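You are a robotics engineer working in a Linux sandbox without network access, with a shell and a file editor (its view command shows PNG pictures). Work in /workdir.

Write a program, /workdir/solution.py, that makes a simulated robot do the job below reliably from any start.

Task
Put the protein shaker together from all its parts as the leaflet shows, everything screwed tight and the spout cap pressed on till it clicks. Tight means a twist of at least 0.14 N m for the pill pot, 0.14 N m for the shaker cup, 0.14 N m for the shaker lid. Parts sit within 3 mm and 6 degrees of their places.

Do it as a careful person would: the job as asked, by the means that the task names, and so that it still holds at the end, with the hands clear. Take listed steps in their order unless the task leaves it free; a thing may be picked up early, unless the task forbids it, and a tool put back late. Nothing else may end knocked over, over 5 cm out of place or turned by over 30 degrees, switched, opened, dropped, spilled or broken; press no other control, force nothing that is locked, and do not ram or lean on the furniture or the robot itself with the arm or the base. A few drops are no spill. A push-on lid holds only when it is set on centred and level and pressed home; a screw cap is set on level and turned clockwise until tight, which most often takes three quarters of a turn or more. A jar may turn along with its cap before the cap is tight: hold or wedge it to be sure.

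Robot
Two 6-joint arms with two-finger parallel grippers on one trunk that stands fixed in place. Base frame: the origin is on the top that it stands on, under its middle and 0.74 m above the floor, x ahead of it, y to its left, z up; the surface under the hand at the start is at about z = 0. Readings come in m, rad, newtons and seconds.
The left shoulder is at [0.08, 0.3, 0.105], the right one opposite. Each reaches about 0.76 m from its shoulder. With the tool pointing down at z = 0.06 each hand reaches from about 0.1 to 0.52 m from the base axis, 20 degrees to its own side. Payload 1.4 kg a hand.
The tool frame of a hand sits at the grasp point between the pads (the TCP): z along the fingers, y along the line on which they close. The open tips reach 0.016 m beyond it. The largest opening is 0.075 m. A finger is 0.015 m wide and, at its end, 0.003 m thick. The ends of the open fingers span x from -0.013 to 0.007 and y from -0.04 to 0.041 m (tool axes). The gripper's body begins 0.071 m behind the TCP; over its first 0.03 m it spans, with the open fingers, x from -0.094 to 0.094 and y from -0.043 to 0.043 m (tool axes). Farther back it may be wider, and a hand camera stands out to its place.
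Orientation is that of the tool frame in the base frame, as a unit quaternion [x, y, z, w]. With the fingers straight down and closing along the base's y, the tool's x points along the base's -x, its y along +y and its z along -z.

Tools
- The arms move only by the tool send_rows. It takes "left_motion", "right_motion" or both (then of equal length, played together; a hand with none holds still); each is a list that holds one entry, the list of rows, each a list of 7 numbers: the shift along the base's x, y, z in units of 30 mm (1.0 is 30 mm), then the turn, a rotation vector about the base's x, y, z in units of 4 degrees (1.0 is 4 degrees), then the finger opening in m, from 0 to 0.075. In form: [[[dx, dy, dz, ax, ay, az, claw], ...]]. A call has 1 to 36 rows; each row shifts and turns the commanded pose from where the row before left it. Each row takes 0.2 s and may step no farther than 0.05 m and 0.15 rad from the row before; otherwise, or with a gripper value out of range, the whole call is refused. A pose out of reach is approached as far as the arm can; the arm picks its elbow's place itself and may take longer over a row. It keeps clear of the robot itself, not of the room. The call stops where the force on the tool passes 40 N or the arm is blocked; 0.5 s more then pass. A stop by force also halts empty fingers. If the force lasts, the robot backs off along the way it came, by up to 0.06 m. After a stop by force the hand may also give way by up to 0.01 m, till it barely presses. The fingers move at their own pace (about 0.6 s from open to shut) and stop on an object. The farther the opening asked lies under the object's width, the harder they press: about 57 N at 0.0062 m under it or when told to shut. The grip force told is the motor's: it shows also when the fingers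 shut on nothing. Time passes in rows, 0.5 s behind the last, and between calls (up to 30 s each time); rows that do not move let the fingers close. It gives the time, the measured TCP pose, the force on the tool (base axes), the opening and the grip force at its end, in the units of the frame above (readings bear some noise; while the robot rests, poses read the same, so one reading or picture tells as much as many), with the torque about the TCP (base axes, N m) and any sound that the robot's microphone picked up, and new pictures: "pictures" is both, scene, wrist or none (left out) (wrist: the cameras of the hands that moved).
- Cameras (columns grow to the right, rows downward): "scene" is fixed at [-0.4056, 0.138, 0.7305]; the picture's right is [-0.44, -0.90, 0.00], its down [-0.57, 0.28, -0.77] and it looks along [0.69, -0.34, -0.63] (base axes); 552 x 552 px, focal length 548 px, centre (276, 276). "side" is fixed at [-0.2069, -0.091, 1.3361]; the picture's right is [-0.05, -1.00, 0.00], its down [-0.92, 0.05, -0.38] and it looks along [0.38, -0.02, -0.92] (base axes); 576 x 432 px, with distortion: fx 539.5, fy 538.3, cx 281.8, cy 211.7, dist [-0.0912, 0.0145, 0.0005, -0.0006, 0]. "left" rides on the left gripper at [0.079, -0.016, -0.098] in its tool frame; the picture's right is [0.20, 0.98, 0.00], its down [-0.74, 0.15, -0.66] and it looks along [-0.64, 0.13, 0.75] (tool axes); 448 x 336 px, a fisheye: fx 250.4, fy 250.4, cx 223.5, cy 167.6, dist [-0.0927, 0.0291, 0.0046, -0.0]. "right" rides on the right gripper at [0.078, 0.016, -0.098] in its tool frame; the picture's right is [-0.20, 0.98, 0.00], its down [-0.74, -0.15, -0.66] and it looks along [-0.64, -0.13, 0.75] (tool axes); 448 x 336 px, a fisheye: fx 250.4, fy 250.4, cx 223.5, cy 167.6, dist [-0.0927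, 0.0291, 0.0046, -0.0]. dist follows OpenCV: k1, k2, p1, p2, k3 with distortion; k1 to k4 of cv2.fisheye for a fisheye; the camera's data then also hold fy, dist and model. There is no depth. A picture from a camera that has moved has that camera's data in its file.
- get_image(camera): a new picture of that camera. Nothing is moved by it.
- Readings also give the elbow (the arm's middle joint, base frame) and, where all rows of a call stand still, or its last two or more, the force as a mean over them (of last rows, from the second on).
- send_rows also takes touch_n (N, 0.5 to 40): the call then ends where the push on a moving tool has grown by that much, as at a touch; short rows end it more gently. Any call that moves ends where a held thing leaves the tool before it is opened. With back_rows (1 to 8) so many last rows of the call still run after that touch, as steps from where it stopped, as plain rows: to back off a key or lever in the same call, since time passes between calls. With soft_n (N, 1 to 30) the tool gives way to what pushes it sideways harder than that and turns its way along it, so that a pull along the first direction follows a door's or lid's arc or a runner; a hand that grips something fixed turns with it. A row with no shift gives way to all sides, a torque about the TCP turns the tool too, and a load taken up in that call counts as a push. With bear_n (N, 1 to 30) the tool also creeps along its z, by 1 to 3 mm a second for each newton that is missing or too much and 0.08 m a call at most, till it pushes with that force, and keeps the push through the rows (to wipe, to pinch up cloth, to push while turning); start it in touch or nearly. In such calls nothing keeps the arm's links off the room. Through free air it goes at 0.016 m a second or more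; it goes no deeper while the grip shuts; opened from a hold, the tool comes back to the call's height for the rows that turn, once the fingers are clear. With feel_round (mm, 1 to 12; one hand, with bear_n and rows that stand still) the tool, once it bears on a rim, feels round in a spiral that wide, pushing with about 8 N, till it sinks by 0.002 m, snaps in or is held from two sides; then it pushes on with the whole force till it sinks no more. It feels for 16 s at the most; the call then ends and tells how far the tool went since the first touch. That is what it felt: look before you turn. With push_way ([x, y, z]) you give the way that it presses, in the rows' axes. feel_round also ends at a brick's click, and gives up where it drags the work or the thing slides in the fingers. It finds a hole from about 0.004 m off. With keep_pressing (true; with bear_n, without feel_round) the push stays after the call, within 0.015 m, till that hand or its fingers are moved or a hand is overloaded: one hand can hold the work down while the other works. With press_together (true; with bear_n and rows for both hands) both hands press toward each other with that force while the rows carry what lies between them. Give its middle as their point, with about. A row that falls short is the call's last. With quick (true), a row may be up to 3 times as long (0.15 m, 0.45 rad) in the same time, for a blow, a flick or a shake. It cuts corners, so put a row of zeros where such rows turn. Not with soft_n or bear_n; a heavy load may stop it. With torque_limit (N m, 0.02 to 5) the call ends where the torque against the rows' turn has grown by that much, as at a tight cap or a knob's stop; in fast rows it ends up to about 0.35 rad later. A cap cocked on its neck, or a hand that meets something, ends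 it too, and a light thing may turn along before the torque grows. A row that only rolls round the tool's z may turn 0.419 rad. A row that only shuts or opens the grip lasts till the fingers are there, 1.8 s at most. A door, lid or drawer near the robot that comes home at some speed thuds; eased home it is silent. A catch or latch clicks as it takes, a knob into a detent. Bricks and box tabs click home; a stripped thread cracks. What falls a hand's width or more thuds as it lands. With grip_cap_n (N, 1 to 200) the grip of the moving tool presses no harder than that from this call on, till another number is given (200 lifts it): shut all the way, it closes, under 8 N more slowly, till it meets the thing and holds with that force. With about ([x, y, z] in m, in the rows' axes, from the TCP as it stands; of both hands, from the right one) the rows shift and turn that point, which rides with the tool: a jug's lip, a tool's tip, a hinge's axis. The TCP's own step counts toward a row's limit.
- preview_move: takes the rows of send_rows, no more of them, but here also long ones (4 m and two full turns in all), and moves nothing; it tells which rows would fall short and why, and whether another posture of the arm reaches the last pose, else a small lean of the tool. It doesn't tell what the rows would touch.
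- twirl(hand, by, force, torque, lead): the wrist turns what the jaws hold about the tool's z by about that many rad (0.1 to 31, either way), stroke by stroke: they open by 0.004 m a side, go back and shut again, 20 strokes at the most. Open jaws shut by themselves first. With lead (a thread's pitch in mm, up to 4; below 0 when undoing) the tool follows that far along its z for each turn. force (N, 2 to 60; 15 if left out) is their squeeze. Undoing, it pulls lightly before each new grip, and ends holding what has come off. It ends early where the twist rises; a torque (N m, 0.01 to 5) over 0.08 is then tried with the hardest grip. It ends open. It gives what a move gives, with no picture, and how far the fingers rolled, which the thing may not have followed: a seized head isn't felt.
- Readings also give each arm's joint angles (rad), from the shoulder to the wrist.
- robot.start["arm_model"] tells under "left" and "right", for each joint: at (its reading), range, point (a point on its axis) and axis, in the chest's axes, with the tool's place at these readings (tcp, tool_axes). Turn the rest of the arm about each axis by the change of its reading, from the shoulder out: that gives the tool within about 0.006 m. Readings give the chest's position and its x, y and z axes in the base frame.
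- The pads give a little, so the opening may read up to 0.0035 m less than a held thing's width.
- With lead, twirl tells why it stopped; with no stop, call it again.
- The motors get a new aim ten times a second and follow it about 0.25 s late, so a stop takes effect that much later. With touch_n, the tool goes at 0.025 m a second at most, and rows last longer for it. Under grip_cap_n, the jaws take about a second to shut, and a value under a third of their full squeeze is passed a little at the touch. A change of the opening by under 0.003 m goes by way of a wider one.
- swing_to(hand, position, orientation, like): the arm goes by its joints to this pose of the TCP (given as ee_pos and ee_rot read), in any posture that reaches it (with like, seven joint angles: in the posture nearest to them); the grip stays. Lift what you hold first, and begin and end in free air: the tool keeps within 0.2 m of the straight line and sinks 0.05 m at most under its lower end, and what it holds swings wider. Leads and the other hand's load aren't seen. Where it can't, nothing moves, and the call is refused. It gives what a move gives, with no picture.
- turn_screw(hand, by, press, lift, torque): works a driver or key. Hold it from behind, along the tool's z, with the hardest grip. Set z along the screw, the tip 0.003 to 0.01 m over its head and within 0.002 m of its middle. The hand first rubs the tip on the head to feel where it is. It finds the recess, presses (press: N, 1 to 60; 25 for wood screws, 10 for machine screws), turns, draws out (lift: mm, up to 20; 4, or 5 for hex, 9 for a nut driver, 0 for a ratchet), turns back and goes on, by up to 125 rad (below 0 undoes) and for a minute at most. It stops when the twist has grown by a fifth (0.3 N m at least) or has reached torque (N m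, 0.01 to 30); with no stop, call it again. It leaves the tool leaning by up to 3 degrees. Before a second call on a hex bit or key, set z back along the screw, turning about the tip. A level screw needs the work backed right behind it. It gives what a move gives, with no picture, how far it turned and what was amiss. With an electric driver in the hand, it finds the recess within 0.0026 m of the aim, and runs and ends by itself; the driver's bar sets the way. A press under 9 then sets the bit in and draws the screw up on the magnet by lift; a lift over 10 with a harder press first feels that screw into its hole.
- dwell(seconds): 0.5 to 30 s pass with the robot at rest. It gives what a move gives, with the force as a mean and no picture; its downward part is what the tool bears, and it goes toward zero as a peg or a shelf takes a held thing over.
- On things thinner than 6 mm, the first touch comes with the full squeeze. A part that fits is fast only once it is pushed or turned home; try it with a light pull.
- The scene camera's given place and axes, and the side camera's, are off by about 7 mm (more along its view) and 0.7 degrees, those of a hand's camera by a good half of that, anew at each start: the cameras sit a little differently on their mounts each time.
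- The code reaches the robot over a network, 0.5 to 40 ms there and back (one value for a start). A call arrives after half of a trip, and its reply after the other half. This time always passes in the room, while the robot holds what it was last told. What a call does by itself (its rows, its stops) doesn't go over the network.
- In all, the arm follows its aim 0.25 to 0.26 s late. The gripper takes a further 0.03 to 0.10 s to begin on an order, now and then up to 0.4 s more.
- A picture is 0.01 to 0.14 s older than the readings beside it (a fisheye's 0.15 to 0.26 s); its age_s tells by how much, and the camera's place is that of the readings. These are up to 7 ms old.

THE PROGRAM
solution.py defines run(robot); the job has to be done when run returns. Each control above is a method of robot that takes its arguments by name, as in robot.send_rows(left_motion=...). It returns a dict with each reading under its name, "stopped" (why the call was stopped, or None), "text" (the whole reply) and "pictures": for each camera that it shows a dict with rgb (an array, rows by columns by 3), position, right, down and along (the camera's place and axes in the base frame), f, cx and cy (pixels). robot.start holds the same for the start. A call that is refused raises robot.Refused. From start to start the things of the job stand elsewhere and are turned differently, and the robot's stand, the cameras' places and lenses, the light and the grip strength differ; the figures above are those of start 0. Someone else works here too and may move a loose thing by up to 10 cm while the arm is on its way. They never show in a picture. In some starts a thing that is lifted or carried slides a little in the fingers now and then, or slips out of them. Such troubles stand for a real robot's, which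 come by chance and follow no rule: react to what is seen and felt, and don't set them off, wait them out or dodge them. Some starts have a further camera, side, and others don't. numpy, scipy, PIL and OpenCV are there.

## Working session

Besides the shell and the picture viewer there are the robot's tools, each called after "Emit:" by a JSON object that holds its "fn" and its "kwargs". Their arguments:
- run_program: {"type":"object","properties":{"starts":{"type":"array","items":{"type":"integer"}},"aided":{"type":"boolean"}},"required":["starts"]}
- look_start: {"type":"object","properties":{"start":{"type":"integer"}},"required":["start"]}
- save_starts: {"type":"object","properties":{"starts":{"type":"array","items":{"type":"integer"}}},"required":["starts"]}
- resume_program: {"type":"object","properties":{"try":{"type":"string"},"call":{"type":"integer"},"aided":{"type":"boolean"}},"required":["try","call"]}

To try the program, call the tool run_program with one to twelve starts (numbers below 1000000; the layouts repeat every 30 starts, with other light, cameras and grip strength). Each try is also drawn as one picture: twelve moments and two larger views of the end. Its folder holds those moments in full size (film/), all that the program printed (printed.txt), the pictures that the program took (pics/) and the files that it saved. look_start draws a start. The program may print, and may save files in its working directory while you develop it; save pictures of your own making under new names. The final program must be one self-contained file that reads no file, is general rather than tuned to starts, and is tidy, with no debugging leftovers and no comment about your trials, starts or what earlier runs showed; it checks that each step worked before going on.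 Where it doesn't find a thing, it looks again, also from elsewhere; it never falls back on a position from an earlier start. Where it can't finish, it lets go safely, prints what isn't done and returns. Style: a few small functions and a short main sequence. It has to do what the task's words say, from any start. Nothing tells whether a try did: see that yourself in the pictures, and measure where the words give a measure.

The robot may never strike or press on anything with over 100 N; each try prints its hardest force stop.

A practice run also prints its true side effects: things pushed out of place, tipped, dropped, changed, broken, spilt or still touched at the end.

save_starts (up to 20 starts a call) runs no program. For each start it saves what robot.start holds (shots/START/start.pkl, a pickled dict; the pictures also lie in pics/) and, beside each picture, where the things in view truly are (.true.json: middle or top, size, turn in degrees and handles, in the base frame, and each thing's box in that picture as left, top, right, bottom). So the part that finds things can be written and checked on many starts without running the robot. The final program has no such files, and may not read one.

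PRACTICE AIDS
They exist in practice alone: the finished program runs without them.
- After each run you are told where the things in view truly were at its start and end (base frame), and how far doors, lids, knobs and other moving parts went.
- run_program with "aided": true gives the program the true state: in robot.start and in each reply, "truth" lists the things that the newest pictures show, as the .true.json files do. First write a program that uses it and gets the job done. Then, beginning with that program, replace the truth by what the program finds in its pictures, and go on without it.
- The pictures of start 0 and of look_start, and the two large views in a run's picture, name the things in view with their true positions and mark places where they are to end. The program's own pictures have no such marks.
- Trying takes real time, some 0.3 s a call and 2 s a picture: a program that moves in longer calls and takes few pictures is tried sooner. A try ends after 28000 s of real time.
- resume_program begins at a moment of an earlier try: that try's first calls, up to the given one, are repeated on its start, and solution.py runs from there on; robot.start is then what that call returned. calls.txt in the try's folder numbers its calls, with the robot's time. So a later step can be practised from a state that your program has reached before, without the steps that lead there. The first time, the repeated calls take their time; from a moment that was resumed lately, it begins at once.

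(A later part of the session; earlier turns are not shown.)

```bash
cd /workdir && cat src/1_geometry.py src/2_parts.py
```

```text
"""Puts a protein shaker together with two arms. Lengths are in m and poses are 4 x 4 matrices."""
from collections import namedtuple
from contextlib import contextmanager, suppress
from functools import cached_property

import cv2
import numpy as np
from numpy.linalg import inv, norm
from scipy.sparse.csgraph import dijkstra
from scipy.spatial import ConvexHull
from scipy.spatial.distance import cdist
from scipy.spatial.transform import Rotation

X, Y, Z = range(3)
MM, DEG = 0.001, np.pi / 180


class Trouble(Exception):
    """A step did not go as it should."""


class NoWay(Trouble):
    """An arm cannot get to a place, and has not set out."""


# ---------------------------------------------------------------- geometry

def turn(axis, angle):
    T = np.zeros(np.shape(angle) + (4, 4)) + np.eye(4)
    i, j = (axis + 1) % 3, (axis + 2) % 3
    T[..., i, i] = T[..., j, j] = np.cos(angle)
    T[..., j, i], T[..., i, j] = np.sin(angle), -np.sin(angle)
    return T


def shift(x=0.0, y=0.0, z=0.0):
    T = np.zeros(np.broadcast(x, y, z).shape + (4, 4)) + np.eye(4)
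    T[..., X, 3], T[..., Y, 3], T[..., Z, 3] = x, y, z
    return T


def frame(position, axes):
    T = shift(*position)
    T[:3, :3] = axes
    return T


def nudge(twist, pivot):
    """The motion that turns about a pivot by twist[3:] and shifts by twist[:3]."""
    return frame(pivot + twist[:3], Rotation.from_rotvec(twist[3:]).as_matrix()) @ shift(*-pivot)


def difference(A, B):
    """The shift and the rotation vector that lead from pose A to pose B."""
    return np.r_[B[:3, 3] - A[:3, 3], Rotation.from_matrix(B[:3, :3] @ A[:3, :3].T).as_rotvec()]


def apply(T, points):
    return points @ np.swapaxes(T[..., :3, :3], -1, -2) + (T[..., None, :3, 3] if T.ndim > 2 else T[:3, 3])


def heading(T):
    """Where the x axis of a pose points, seen from above."""
    return np.arctan2(-T[..., X, Y], T[..., Y, Y])


def upright(T):
    return shift(*T[:3, 3]) @ turn(Z, heading(T))


def grid(*axes):
    return np.stack(np.meshgrid(*axes, indexing='ij'), -1).reshape(-1, len(axes))


class Shape:
    """A solid of upright tubes (r in, r out, z0, z1, x) and boxes (pose, low corner, high corner)."""

    def __init__(self, tubes=(), boxes=()):
        self.tubes, self.boxes = np.reshape(tubes, (-1, 5)), list(boxes)
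        rims = [(side, radii[side], round(z, 9), x) for *radii, z0, z1, x in self.tubes
                for side in (0, 1) for z in (z0, z1)]
        self.rims = [rim[1:] for rim in rims if rim[1] and rims.count(rim) == 1]

    def hides(self, points, eye, gap):
        """Whether the solid, shrunk by the gap, lies between each point and the eye."""
        d = np.where(np.abs(eye - points) < 1e-9, 1e-9, eye - points)
        hit = np.zeros(len(points), bool)
        for r0, r1, z0, z1, x in self.tubes:
            ends = (np.array([[z0 + gap], [z1 - gap]]) - points[:, Z]) / d[:, Z]
            t0, t1 = np.maximum(ends.min(0), 0), np.minimum(ends.max(0), 1)
            a = points[:, :2] - [x, 0]
            nearest = np.clip(-(a * d[:, :2]).sum(1) / (d[:, :2]**2).sum(1), t0, t1)
            first, last, least = (norm(a + t[:, None] * d[:, :2], axis=1) for t in (t0, t1, nearest))
            hit |= (t0 < t1) & (least < r1 - gap) & (np.maximum(first, last) > r0 + gap * (r0 > 0))
        for T, low, high in self.boxes:
            ends = (np.array([[low + gap], [high - gap]]) - apply(inv(T), points)) / (d @ T[:3, :3] + 1e-12)
            hit |= np.maximum(ends.min(0).max(1), 0) < np.minimum(ends.max(0).min(1), 1)
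        return hit

    def lines(self, eye, step):
        """Points and tangents along all rims, corners and outlines, as seen from the eye."""
        found = []
        for r, z, x in self.rims:
            a = np.linspace(0, 2 * np.pi, int(2 * np.pi * r / step) + 4, endpoint=False)
            found.append((np.c_[x + r * np.cos(a), r * np.sin(a), z + 0 * a], np.c_[-np.sin(a), np.cos(a), 0 * a]))
        for _, r1, z0, z1, x in self.tubes:
            far = np.hypot(eye[X] - x, eye[Y])
            for side in (-1, 1) if far > r1 else ():
                a = np.arctan2(eye[Y], eye[X] - x) + side * np.arccos(r1 / far)
                found.append(line(*(np.array([x + r1 * np.cos(a), r1 * np.sin(a), z]) for z in (z0, z1)), step))
        for T, low, high in self.boxes:
            for axis, u, v in np.ndindex(3, 2, 2):
                ends = [np.where(np.roll([end, u, v], axis), high, low) for end in (0, 1)]
                found.append(line(*apply(T, np.array(ends)), step))
        return map(np.vstack, zip(*found))


def line(a, b, step):
    """Points and tangents along a straight edge."""
    n = int(norm(b - a) / step) + 1
    return a + np.outer((np.arange(n) + 0.5) / n, b - a), np.tile((b - a) / norm(b - a), (n, 1))


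def solid(tubes, fins=()):
    """A shape from sizes in mm: tubes (r in, r out, z0, z1[, x]) and fins (degrees, r0, r1, half width, z0, z1)."""
    return Shape([np.array((tube + (0,))[:5]) * MM for tube in tubes],
                 [(turn(Z, a * DEG), np.array([r0, -w, z0]) * MM, np.array([r1, w, z1]) * MM)
                  for a, r0, r1, w, z0, z1 in fins])


# ---------------------------------------------------------------- kinematics

AXES = (Z, Y, Y, Y, X, Z)
LINKS = shift(np.array([0.02, 0, -0.06, 0, 0, 0.044]), 0, np.array([0, 0.264, 0.245, 0.0738, 0, 0.1668]))
LOWEST = np.array([-2.5, -1.0, 0.3, -1.536, -1.536, -2.059])
HIGHEST = np.array([2.5, 2.059, 3.054, 1.536, 1.536, 2.059])
LEVERS = np.array([1, 1, 1, 0.6, 0.6, 0.5])
OPEN = 0.075

# The outline of a finger in the tool frame, y counted from its inner face.
FINGER = np.array([(7.3, 21.2, -44.9), (7.4, 7.4, -12), (7.2, 5.9, -3.2), (7.2, 2.8, 14.7), (7.3, 0.4, 17.3),
                   (-6.1, -0.3, 13.4), (-44.9, 1.9, -30)]) * MM

# Balls (x, y, z, radius) that cover a finger, the rest of the right hand, and the links by their joints' frames.
FINGER_BALLS = np.array([(1, 2, 9, 7), (-4, 3, -5, 11), (0, 5, -17, 9), (-22, 4, -24, 13), (-3, 10, -31, 12),
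                         (-42, 7, -42, 13), (-2, 14, -52, 12), (-64, 10, -52, 13), (-86, 15, -52, 9)]) * MM
HAND_BALLS = np.array([(x, y, z, r) for x, z, r in ((-85, -80, 18), (-5, -83, 14)) for y in (-30, 0, 30)]
                      + [(-44, 0, -105, 36), (-44, 0, -140, 34), (83, 17, -103, 17), (94, 19, -116, 18),
                         (45, 10, -122, 18), (5, 0, -125, 24)]) * MM
LINK_BALLS = {1: np.array([(0, 0, z, 42) for z in (80, 140, 200, 264)]) * MM,
              2: np.array([(-45, 0, 0, 55)] + [(-60, 0, z, 36) for z in (50, 98, 147, 196, 245)]) * MM,
              3: np.array([(0, 0, 74, 36), (-50, 0, 66, 40)]) * MM}
WRIST, BODY = 10, len(HAND_BALLS) + sum(map(len, LINK_BALLS.values()))


def chain(q, base):
    """The frames of the six joints and, last, of the tool."""
    frames, T = [], base
    for k, axis in enumerate(AXES):
        frames.append(T @ turn(axis, q[..., k]))
        T = frames[-1] @ LINKS[k]
    return frames + [T]


def angles(T, base):
    """The joint angles that put the tool at a pose; NaN where it is too far."""
    wrist = inv(base) @ T @ inv(LINKS[5])
    yaw = np.arctan2(wrist[..., Y, 3], wrist[..., X, 3])
    M = inv(LINKS[0]) @ turn(Z, -yaw) @ wrist
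    pitch = (np.arctan2(M[..., X, Z], M[..., Z, Z]) + 1) % (2 * np.pi) - 1
    r, z = M[..., X, 3] - LINKS[3, Z, 3] * np.sin(pitch), M[..., Z, 3] - LINKS[3, Z, 3] * np.cos(pitch)
    upper, fore, crank = LINKS[1, Z, 3], norm(LINKS[2, :3, 3]), np.arctan2(-LINKS[2, X, 3], LINKS[2, Z, 3])
    cos = (r**2 + z**2 - upper**2 - fore**2) / (2 * upper * fore)
    bend = np.arccos(np.where(np.abs(cos) < 1, cos, np.nan))
    lift = np.arctan2(r, z) - np.arctan2(fore * np.sin(bend), upper + fore * cos)
    return np.stack([yaw, lift, bend + crank, pitch - lift - bend - crank,
                     -np.arcsin(M[..., Y, Z]), np.arctan2(M[..., Y, X], M[..., Y, Y])], -1)


# ---------------------------------------------------------------- the parts, in the leaflet's order

ROUND = np.arange(-180, 180, 15) * DEG


class Grip:
    """Where the ends of the pads go on a part: height, width and x in mm, and the headings that the hand may have."""

    def __init__(self, z, width, x=0, sides=ROUND):
        self.z, self.width, self.x, self.sides = z * MM, width * MM, x * MM, sides
        self.gape = min(self.width + 0.018, OPEN)

    def poses(self, tilt, sides=None):
        """Poses of the tool in the part's frame. The hand's camera is under the fingers if the tilt is above 0."""
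        sides = self.sides if sides is None else sides
        return shift(self.x, 0, self.z) @ turn(Z, sides) @ turn(Y, np.pi - tilt) @ shift(-0.002, 0, -0.012)


class Part:
    """A part standing upright. Sizes are given in mm and angles in degrees.

    seat: height of its foot in the finished shaker. grip, tilts: how it is held to be put there.
    waist: another grip, just for moving it. falls: how far it may lie tipped over.
    coloured: the height from which it has its colour."""

    def __init__(self, name, colour, shape, seat, grip, tilts, waist=None, falls=(), coloured=0):
        self.name, self.colour, self.shape, self.seat, self.coloured = name, colour, shape, seat * MM, coloured * MM
        self.grip, self.tilts, self.waist = grip, np.array(tilts) * DEG, waist or grip
        self.corners, _ = shape.lines(np.array([0, 0, 1.0]), 0.004)
        self.radius = max([shape.tubes[0, 1]] + [high[X] for _, _, high in shape.boxes])
        self.reach, self.height = norm(self.corners[:, :2], axis=1).max(), self.corners[:, Z].max()
        self.round = not shape.boxes and not shape.tubes[:, 4].any()
        self.middle = np.array([0, 0, self.height / 2])
        self.rests = [self.resting(turn(Y, angle * DEG)) for angle in (0, *falls)]

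    def resting(self, attitude):
        """The pose in which the part touches the table with its middle over the origin."""
        x, y, _ = apply(attitude, self.middle)
        return shift(-x, -y, -apply(attitude, self.corners)[:, Z].min()) @ attitude


POWDER_POT = Part('powder pot', 'black', solid([(23.1, 28.8, 0, 39.6), (23.1, 24.3, 39.6, 49), (0, 23.1, 0, 3.3)]),
                  0, Grip(22, 58), (0, 15, 30), falls=(90, 180))
SCOOP = Part('scoop', 'blue', solid([(15.7, 17.9, 0, 20.5), (0, 15.7, 0, 1.5)], [(0, 15.3, 17.3, 5.9, 20.5, 42.3)]),
             4, Grip(42, 12, 12.5, np.array([np.pi])), (0, -12, 8), Grip(11, 36), (90, -90, -148))
PILL_POT = Part('pill pot', 'orange', solid([(22.9, 29, 0, 28.1), (22.9, 24.4, 28.1, 37.7), (0, 22.9, 0, 12.3)]),
                40, Grip(18, 58), (0, 15, 30), Grip(14, 58), (90, 180))
DIVIDER = Part('divider', 'white', solid([(0, 6, 0, 24.2)], [(a, 6, 21.8, 1.2, 0, 13.3) for a in (0, 120, 240)]),
               53, Grip(20.5, 12), (0, 15), falls=(-90, -113))
CUP = Part('cup', 'teal', solid([(23.2, 28.8, 0, 144.5), (23.2, 24.6, 144.5, 162.3), (20.3, 23.2, 151, 154.2)]),
           68.5, Grip(117, 58), (20, 30, 40, 50), falls=(90, 180))
LOOP = Part('carry loop', 'red', solid([(25.8, 29.6, 0, 7.4), (10.6, 14.6, 0, 7.4, 41.4)]),
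            213.4, Grip(8.3, 58, sides=ROUND[np.abs(np.sin(ROUND)) < 0.6]), (30, 38, 45), Grip(7, 29, 41.4, ROUND[9:16]))
GRID = Part('mixing grid', 'yellow', solid([(19.1, 22.2, 0, 4.6), (0, 5.7, 0, 19.5)]),
            223.2, Grip(14.3, 11.5), (30, 38, 45), Grip(4, 44), (138, 180))
LID = Part('lid', 'black', solid([(8.8, 28.9, 0, 14), (8.8, 10.5, 14, 31.8)]),
           222, Grip(24, 22), (34, 40, 47), Grip(8, 58), (90, 136, 180))
CAP = Part('spout cap', 'orange', solid([(0, 14.9, 0, 19.5)]), 238.5, Grip(13.3, 30), (34, 40, 47), Grip(10, 30), (90, 180))
PARTS = [POWDER_POT, SCOOP, PILL_POT, DIVIDER, CUP, LOOP, GRID, LID, CAP]


def stack(parts, gap=0.0):
    """The first parts put together, the last a gap over its seat, as one round part that is held by its top vessel."""
    feet = {part: part.seat + gap * (part is parts[-1]) for part in parts if part is not SCOOP}
    tubes = np.vstack([part.shape.tubes + [0, 0, z, z, 0] for part, z in feet.items()])
    top = [part for part in parts if part in (POWDER_POT, PILL_POT, CUP)][-1]
    return Part('shaker', top.colour, Shape(tubes[tubes[:, 4] == 0]), 0, Grip((top.seat + top.grip.z) / MM, 58),
                top.tilts / DEG, falls=(90, 180), coloured=top.seat / MM)
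```

```bash
cd /workdir && cat src/3_vision.py src/4_finding.py
```

```text
# ---------------------------------------------------------------- fitting shapes to pictures

Sighting = namedtuple('Sighting', 'pose score height ray doubt')
TABLE = -0.17 - 0.1j  # the table's green, as the logarithms of red and blue over green


def camera_pose(picture):
    u, _, vt = np.linalg.svd(np.array([picture['right'], picture['down'], picture['along']]).T)
    return frame(picture['position'], u @ vt)


def ramp(value, zero, one):
    return np.clip((value - zero) / (one - zero), 0, 1)


def colour_cast(chroma):
    """How far off the table's colour is in a picture: it is the greenest of the common colours."""
    edges = np.linspace(-0.205, 0.205, 42)
    counts = np.histogram2d((chroma - TABLE).real, (chroma - TABLE).imag, [edges, edges])[0]
    red, blue = grid(edges[1:] - 0.005, edges[1:] - 0.005).T
    k = np.argmax((cv2.GaussianBlur(counts, (0, 0), 1.5).ravel() - 10) * np.exp(-12 * red - 6 * blue))
    return red[k] + 1j * blue[k] if counts.sum() > 5000 else 0


def colour_maps(image):
    """For each colour, how much each pixel looks like it, from 0 to 1."""
    light = np.log(image + 4)
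    chroma = light[..., 0] - light[..., 1] + 0.04 + 1j * (light[..., 2] - light[..., 1])
    chroma -= colour_cast(chroma[light[..., 1] > 3.7])
    strength = np.abs(chroma)

    def hue(angle, within):
        return ramp(np.abs(np.angle(chroma * np.exp(-1j * angle * DEG))) / DEG, within + 8, within)

    maps = {name: hue(angle, within) * ramp(strength, least, least + 0.12) for name, angle, within, least in
            (('red', -5, 15, 0.2), ('orange', -48, 16, 0.25), ('yellow', -80, 12, 0.2), ('teal', 180, 14, 0.25),
             ('blue', 130, 28, 0.2))}
    maps['green'] = hue(-150, 25) * ramp(strength, 0.05, 0.1) * ramp(strength, 0.5, 0.4)
    shade = light.max(-1) - np.average(light[..., 1], weights=maps['green'] * ramp(light[..., 1], 3.5, 4.2) + 1e-3)
    grey = ramp(strength, 0.25, 0.15) * (1 - maps['green'])
    maps['black'] = np.maximum(grey * ramp(shade, 0.4, 0.1), ramp(shade, -0.5, -0.9) * ramp(strength, 0.5, 0.35))
    maps['white'] = grey * ramp(shade, -0.3, 0.2)
    maps['paper'] = grey * ramp(shade, 0.15, 0.45)
    maps['green'] *= ramp(shade, -1.1, -0.8)
    return {name: values.astype(np.float32) for name, values in maps.items()}


class View:
    """One picture with its lens and its camera's pose."""

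    def __init__(self, picture, pose=None):
        self.pose = camera_pose(picture) if pose is None else pose
        self.f = np.array([picture['f'], picture.get('fy', picture['f'])])
        self.centre = np.array([picture['cx'], picture['cy']], float)
        self.k, self.fisheye = np.array(picture.get('dist', np.zeros(5))), picture.get('model') == 'fisheye'
        self.image = cv2.GaussianBlur(picture['rgb'].astype(np.float32), (0, 0), 0.6)
        self.gx, self.gy = (cv2.Sobel(self.image, cv2.CV_32F, 1 - k, k, scale=1 / 8) for k in (0, 1))
        self.noise = float(np.median(norm(self.gx, axis=2))) + 0.3
        self.free, self.arm = np.pad(np.ones(np.subtract(self.image.shape[:2], 4), np.float32), 2), None
        if self.fisheye:
            rows, columns = np.indices(self.free.shape)
            self.free[np.hypot(columns - self.centre[0], rows - self.centre[1]) > 0.96 * self.f[0]] = 0

    @cached_property
    def colours(self):
        return colour_maps(self.image)

    @property
    def eye(self):
        return self.pose[:3, 3]

    def project(self, points):
        v, k = (points - self.eye) @ self.pose[:3, :3], self.k
        r = np.hypot(v[..., X], v[..., Y]) + 1e-12
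        t = np.arctan2(r, v[..., Z]) if self.fisheye else r / np.maximum(v[..., Z], 1e-3)
        s = t**2 if self.fisheye else np.minimum(t**2, 1)
        bent = t * (1 + s * (k[0] + s * (k[1] + s * k[2] * self.fisheye)))
        return v[..., :2] * (bent / r)[..., None] * self.f + self.centre

    def at(self, image, uv):
        where = np.asarray(uv, np.float32).reshape(len(uv), -1, 2)
        values = [cv2.remap(image, where[k:k + 30000], None, cv2.INTER_LINEAR) for k in range(0, len(uv), 30000)]
        return np.concatenate(values).reshape(uv.shape[:-1] + image.shape[2:])

    def normals(self, points, tangents):
        t = self.project(points + 1e-4 * tangents) - self.project(points)
        return t[..., ::-1] * [-1, 1] / (norm(t, axis=-1, keepdims=True) + 1e-12)

    def edge(self, uv, n):
        """How strong the picture's edge is across the normals n."""
        gx, gy = self.at(self.gx, uv), self.at(self.gy, uv)
        across = norm(gx * n[..., :1] + gy * n[..., 1:], axis=-1)
        return np.maximum(across - norm(gy * n[..., :1] - gx * n[..., 1:], axis=-1), 0)

    def support(self, points, normals, shifts):
        """How well the picture's edges bear out an outline, for each of many shifts of it."""
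        some = slice(None, None, len(points) // 70 + 1)
        e = self.edge(self.project(points[some] + shifts[:, None]), normals[some])
        return (e / (e + 6 * self.noise)).mean(1)

    def match(self, points, normals, reach):
        """Pixels along each normal to the best edge within reach, and that edge's weight."""
        s = np.arange(-reach - 0.5, reach + 0.6, 0.5)
        e = self.edge(self.project(points)[:, None] + s[:, None] * normals[:, None], normals[:, None])
        inner = e[:, 1:-1]
        worth = ((inner >= e[:, :-2]) & (inner > e[:, 2:])) * inner**2 / (inner**2 + (4 * self.noise)**2)
        i, k = np.arange(len(e)), np.argmax(worth * np.exp(-(s[1:-1] / reach)**2), 1)
        a, b, c = e[i, k], e[i, k + 1], e[i, k + 2]
        return s[k + 1] + np.clip(0.25 * (a - c) / (a - 2 * b + c - 1e-9), -0.25, 0.25), worth[i, k]


def unhidden(view, points, others):
    """Which points are in the picture and not behind other shapes."""
    shown = view.at(view.free, view.project(points)) > 0.5
    for other, where in others:
        shown &= ~other.hides(apply(inv(where), points), apply(inv(where), view.eye), -0.3 * MM)
    return shown


def outline(view, shape, pose, others=()):
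    """The edges of a shape that neither itself nor other shapes hide: points, and their normals in the picture."""
    eye = apply(inv(pose), view.eye)
    points, tangents = shape.lines(eye, 3 * norm(eye) / view.f[0])
    shown = ~shape.hides(points, eye, 0.3 * MM)
    points = apply(pose, points)
    shown &= unhidden(view, points, others)
    return points[shown], view.normals(points[shown], tangents[shown] @ pose[:3, :3].T)


def refine(view, edges, pose, pivot, leeway):
    """Moves a pose till the edges that belong to it lie on the picture's.

    Gives the pose, the share of the edges that were found, and the covariance of its twist about the pivot."""
    prior, moved = np.diag(np.array(leeway)**-2.0), np.zeros(6)
    for reach in (3, 3, 2, 2, 1.5, 1.5):
        points, normals = edges(pose)
        if len(points) < 12:
            return pose, 0.0, inv(prior)
        off, found = view.match(points, normals, reach)
        uv, middle = view.project(points), apply(pose, pivot)
        J = np.stack([((view.project(points + 1e-5 * e) - uv) * normals).sum(1) / 1e-5 for e in np.eye(3)], 1)
        J, step = np.c_[J, np.cross(points - middle, J)], np.zeros(6)
        for _ in range(3):
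            weight = found / (1 + (3 * (off - J @ step) / reach)**2)
            doubt = inv(J.T @ (J * weight[:, None]) + prior)
            step = doubt @ (J.T @ (weight * off) - prior @ moved)
        pose, moved = nudge(step, middle) @ pose, moved + step
    return pose, weight.mean(), doubt


def fit(view, shape, pose, spread, others=(), lean=0.05):
    """Finds a shape within about spread of a pose."""
    points, normals = outline(view, shape, pose, others)
    if len(points) < 12:
        return Sighting(pose, 0.0, 0.0, None, None)
    ray = points.mean(0) - view.eye
    axes = np.linalg.svd(ray[None])[2]
    across = np.linspace(-spread, spread, 2 * min(int(0.7 * spread * view.f[0] / norm(ray)) + 1, 18) + 1)
    shifts = grid(np.linspace(-spread, spread, 5), across, across) @ axes
    best = shifts[np.argmax(view.support(points, normals, shifts) * (1 - 0.05 * norm(shifts, axis=1) / spread))]
    height = apply(inv(pose), points)[:, Z].mean()
    pose, score, doubt = refine(view, lambda T: outline(view, shape, T, others), shift(*best) @ pose,
                                np.array([0, 0, height]), [spread] * 3 + [lean, lean, 0.3])
    shown = len(points) / max(len(outline(view, shape, pose)[0]), len(points))
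    return Sighting(pose, score * min(1, 4 * shown), height, ray + best, doubt[:5, :5])


def find_mount(picture, tool, opening):
    """The pose of a hand's camera in the tool frame, set right by where it sees its own fingers."""
    view = View(picture, inv(tool) @ camera_pose(picture))
    fingers = [(FINGER + [0, opening / 2, 0]) * [1, side, 1] for side in (-1, 1)]
    points, tangents = map(np.vstack, zip(*(line(a, b, MM) for f in fingers for a, b in zip(f, f[1:]))))
    shifts = grid(*[np.arange(-13, 14) * MM] * 3)
    start = shift(*shifts[np.argmax(view.support(points, view.normals(points, tangents), shifts))])
    pose, score, _ = refine(view, lambda T: (apply(T, points), view.normals(apply(T, points), tangents)), start,
                            np.zeros(3), [0.004] * 3 + [0.003] * 3)
    return inv(pose) @ view.pose, score


# ---------------------------------------------------------------- finding things anywhere on the table

CELL = 0.004
MAP_X, MAP_Y = np.arange(-0.1, 0.85, CELL), np.arange(-0.75, 0.75, CELL)
MAP = grid(MAP_X, MAP_Y, [0.0]).reshape(len(MAP_X), len(MAP_Y), 3)


def seen_from_above(view, colour, height):
    """A map of where a level plane is seen in a colour."""
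    return view.at(view.colours[colour] * view.free, view.project(MAP + [0, 0, height]))


def contrast(view, part, pose, others=()):
    """How much more of the part's colour there is within its outline than round it."""
    middle, reach = np.array([0, 0, part.height / 2]), np.hypot(part.reach, part.height / 2) + 0.006
    eye = apply(inv(pose), view.eye)
    axes, across = np.linalg.svd((middle - eye)[None])[2], np.linspace(-reach, reach, 40)
    plane = middle + grid([0.0], across, across) @ axes
    behind = eye + (plane - eye) * (1 + reach / norm(middle - eye))
    inside = part.shape.hides(behind, eye, 0).reshape(40, 40)
    around = cv2.dilate(inside.astype(np.uint8), np.ones((7, 7))).astype(bool) & ~inside
    points = apply(pose, eye + (plane - eye) * (1 - 0.5 * reach / norm(middle - eye)))
    shown = unhidden(view, points, others).reshape(40, 40)
    if (inside & shown).sum() < 0.4 * inside.sum() or not (around & shown).any():
        return 0.0
    colour = view.at(view.colours[part.colour], view.project(points)).reshape(40, 40)
    return (colour[inside & shown].mean() - colour[around & shown].mean()) * ((inside & shown).sum() / inside.sum())**0.5


def explained(view, shape, pose, others):
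    """How much of the picture's edges a shape accounts for; lines that fall together count once."""
    points, normals = outline(view, shape, pose, others)
    if len(points) < 12:
        return -np.inf
    uv = view.project(points)
    e = view.edge(uv[:, None] + np.array([-0.7, 0, 0.7])[:, None] * normals[:, None], normals[:, None]).max(1)
    return ((e / (e + 6 * view.noise) - 0.25) / np.exp(-cdist(uv, uv, 'sqeuclidean') / 8).sum(1)).sum()


def fit_part(view, part, pose, spread, others, lean):
    """Finds a part within about spread of a pose, whichever way it is turned."""
    def support(T):
        points, normals = outline(view, part.shape, T, others)
        return view.support(points, normals, near).max() if len(points) > 12 else 0

    if part.round:
        return fit(view, part.shape, pose, spread, others, lean)
    near = grid(*[np.linspace(-1, 1, 11) * min(spread, 0.02)] * 2, [0.0])
    seen = fit(view, part.shape, max(pose @ turn(Z, ROUND), key=support), spread, others, lean)
    best = max(seen.pose @ turn(Z, np.arange(0, 360, 6) * DEG), key=lambda T: explained(view, part.shape, T, others))
    return seen if np.allclose(best, seen.pose) else fit(view, part.shape, best, 0.004, others, lean / 2)


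def blobs(view, part, wanted):
    """The middles of the patches of a part's colour and about its size, the likeliest first."""
    low = min((part.height - part.coloured) / 2, 0.025)
    levels = part.coloured + low, max(part.coloured + low, part.height - 0.05)
    colour = np.minimum(*(seen_from_above(view, part.colour, z) for z in levels))
    patches = cv2.morphologyEx((colour > 0.4).astype(np.uint8), cv2.MORPH_CLOSE, np.ones((3, 3)))
    _, _, boxes, middles = cv2.connectedComponentsWithStats(patches)
    found, green = [], cv2.blur(seen_from_above(view, 'green', 0), (round(2 * part.radius / CELL) + 12,) * 2)
    for box, (j, i) in zip(boxes[1:], np.round(middles[1:]).astype(int)):
        slant = norm((MAP[i, j] - view.eye)[:2]) / view.eye[Z]
        misfit = abs(np.log(CELL * box[2:4].max() / (part.radius + part.reach + slant * low)))
        if misfit < 0.8 and wanted(MAP[i, j]):
            found.append((misfit - 2 * green[i, j], i, j))
    return [MAP[i, j] for _, i, j in sorted(found)]


def candidates(view, part, others, wanted):
    """Where a picture shows something like a part, at places that are wanted: (likeness, pose) for each."""
    found = []
    for blob in blobs(view, part, wanted)[:4]:
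        seen = fit_part(view, part, shift(*blob), 0.012 + 0.12 * part.height + (part.reach - part.radius) / 2, others, 0.03)
        middle = apply(seen.pose, np.array([0, 0, seen.height]))
        stretch = (view.eye[Z] - seen.height) / (view.eye[Z] - middle[Z])
        place = view.eye + (middle - view.eye) * stretch
        likeness = seen.score * contrast(view, part, seen.pose, others) * np.exp(-((stretch - 1) / 0.12)**2)
        found.append((likeness, shift(*place[:2]) @ turn(Z, heading(seen.pose))))
    return found


def leaflet_support(view, poses):
    """How well a picture shows a leaflet at each pose: paper within its outline, none round it, table before it."""
    def sample(colour, up, along):
        up, along = grid(up, along).T
        points = np.c_[0.13 * up * np.where(up < 0, 2, 1), 0.21 * along, 0.265 * np.maximum(up, 0)]
        return view.at(colour * view.free, view.project(apply(poses, points))).mean(1)

    wide, high = np.linspace(-0.9, 0.9, 7), np.linspace(0.1, 0.9, 5)
    paper, green = (cv2.blur(view.colours[name], (5, 5)) for name in ('paper', 'green'))
    facing = apply(inv(poses), view.eye[None])[:, 0] @ [-0.265, 0, 0.13] > 0
    return facing * (sample(paper, high, wide) + sample(paper - green, [0.04], wide)
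                     + sample(green - paper, [-0.05], wide) + sample(paper, [0.95], wide) - sample(paper, [1.06], wide)
                     + sample(paper, high, [-0.94, 0.94]) - sample(paper, high, [-1.07, 1.07]))


class Surroundings:
    """The leaflets, walls round the table but at its front, and low clutter wherever it has not been seen bare.

    The leaflet's pose is at the middle of its lower edge, with x pointing into it. A second one stands to its right."""

    BOARD = Shape(boxes=[(turn(Y, np.arctan2(0.13, 0.265)), np.array([0, -1.0, 0]), np.array([0.01, 0.21, 0.295]))])

    def __init__(self, views):
        self.leaflet, self.bare = np.eye(4), np.zeros(MAP.shape[:2], np.uint8)
        self.place_leaflet(views, np.arange(0.2, 0.7, 0.02), np.arange(-0.4, 0.6, 0.02), np.arange(-30, 121, 5))
        self.review(views)
        self.table = np.any([seen_from_above(view, 'green', 0) > 0.5 for view in views if not view.fisheye], 0)
        self.mark_bare(False)

    def place_leaflet(self, views, *ranges):
        x, y, angle = grid(*ranges).T
        poses = self.leaflet @ shift(x, y) @ turn(Z, angle * DEG)
        self.leaflet = poses[np.argmax(sum(leaflet_support(view, poses) for view in views))]

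    def review(self, views):
        self.place_leaflet(views, *[np.linspace(-0.04, 0.04, 17)] * 2, np.arange(-6, 7))

    def mark_bare(self, cells):
        self.bare |= cells
        self.clear = CELL * cv2.distanceTransform(np.pad(self.bare[1:-1, 1:-1], 1), cv2.DIST_L2, 5)
        table = cv2.morphologyEx(self.table | self.bare, cv2.MORPH_OPEN, np.ones((15, 15))) > 0
        free = np.vstack([MAP[table][:, :2], grid([-0.2, 0.3], [-0.42, 0.42])])
        self.walls = ConvexHull(np.vstack([free, free - 0.3 * self.leaflet[:2, X]])).equations

    def in_front(self, point):
        x, y, _ = apply(inv(self.leaflet), point)
        return x < (0.01 if y < 0.21 else 0.19) and min(norm(point[:2] - [0.06, y]) for y in (-0.3, 0.3)) < 0.8

    def distance(self, points):
        x, y, z = np.moveaxis(apply(inv(self.leaflet), points), -1, 0)
        board = np.maximum.reduce([(0.13 * z - 0.265 * x) / 0.295, z - 0.265, y - 0.21])
        cell = np.clip(np.round((points - MAP[0, 0])[..., :2] / CELL).astype(int), 0, np.subtract(self.bare.shape, 1))
        clutter = np.hypot(self.clear[cell[..., X], cell[..., Y]], np.maximum(z - 0.03, 0))
        walls = -(points[..., :2] @ self.walls[:, :2].T + self.walls[:, 2]).max(-1)
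        return np.minimum.reduce([board - 0.01, 0.19 - x, walls - 0.03, points[..., X] + 0.2, clutter])
```

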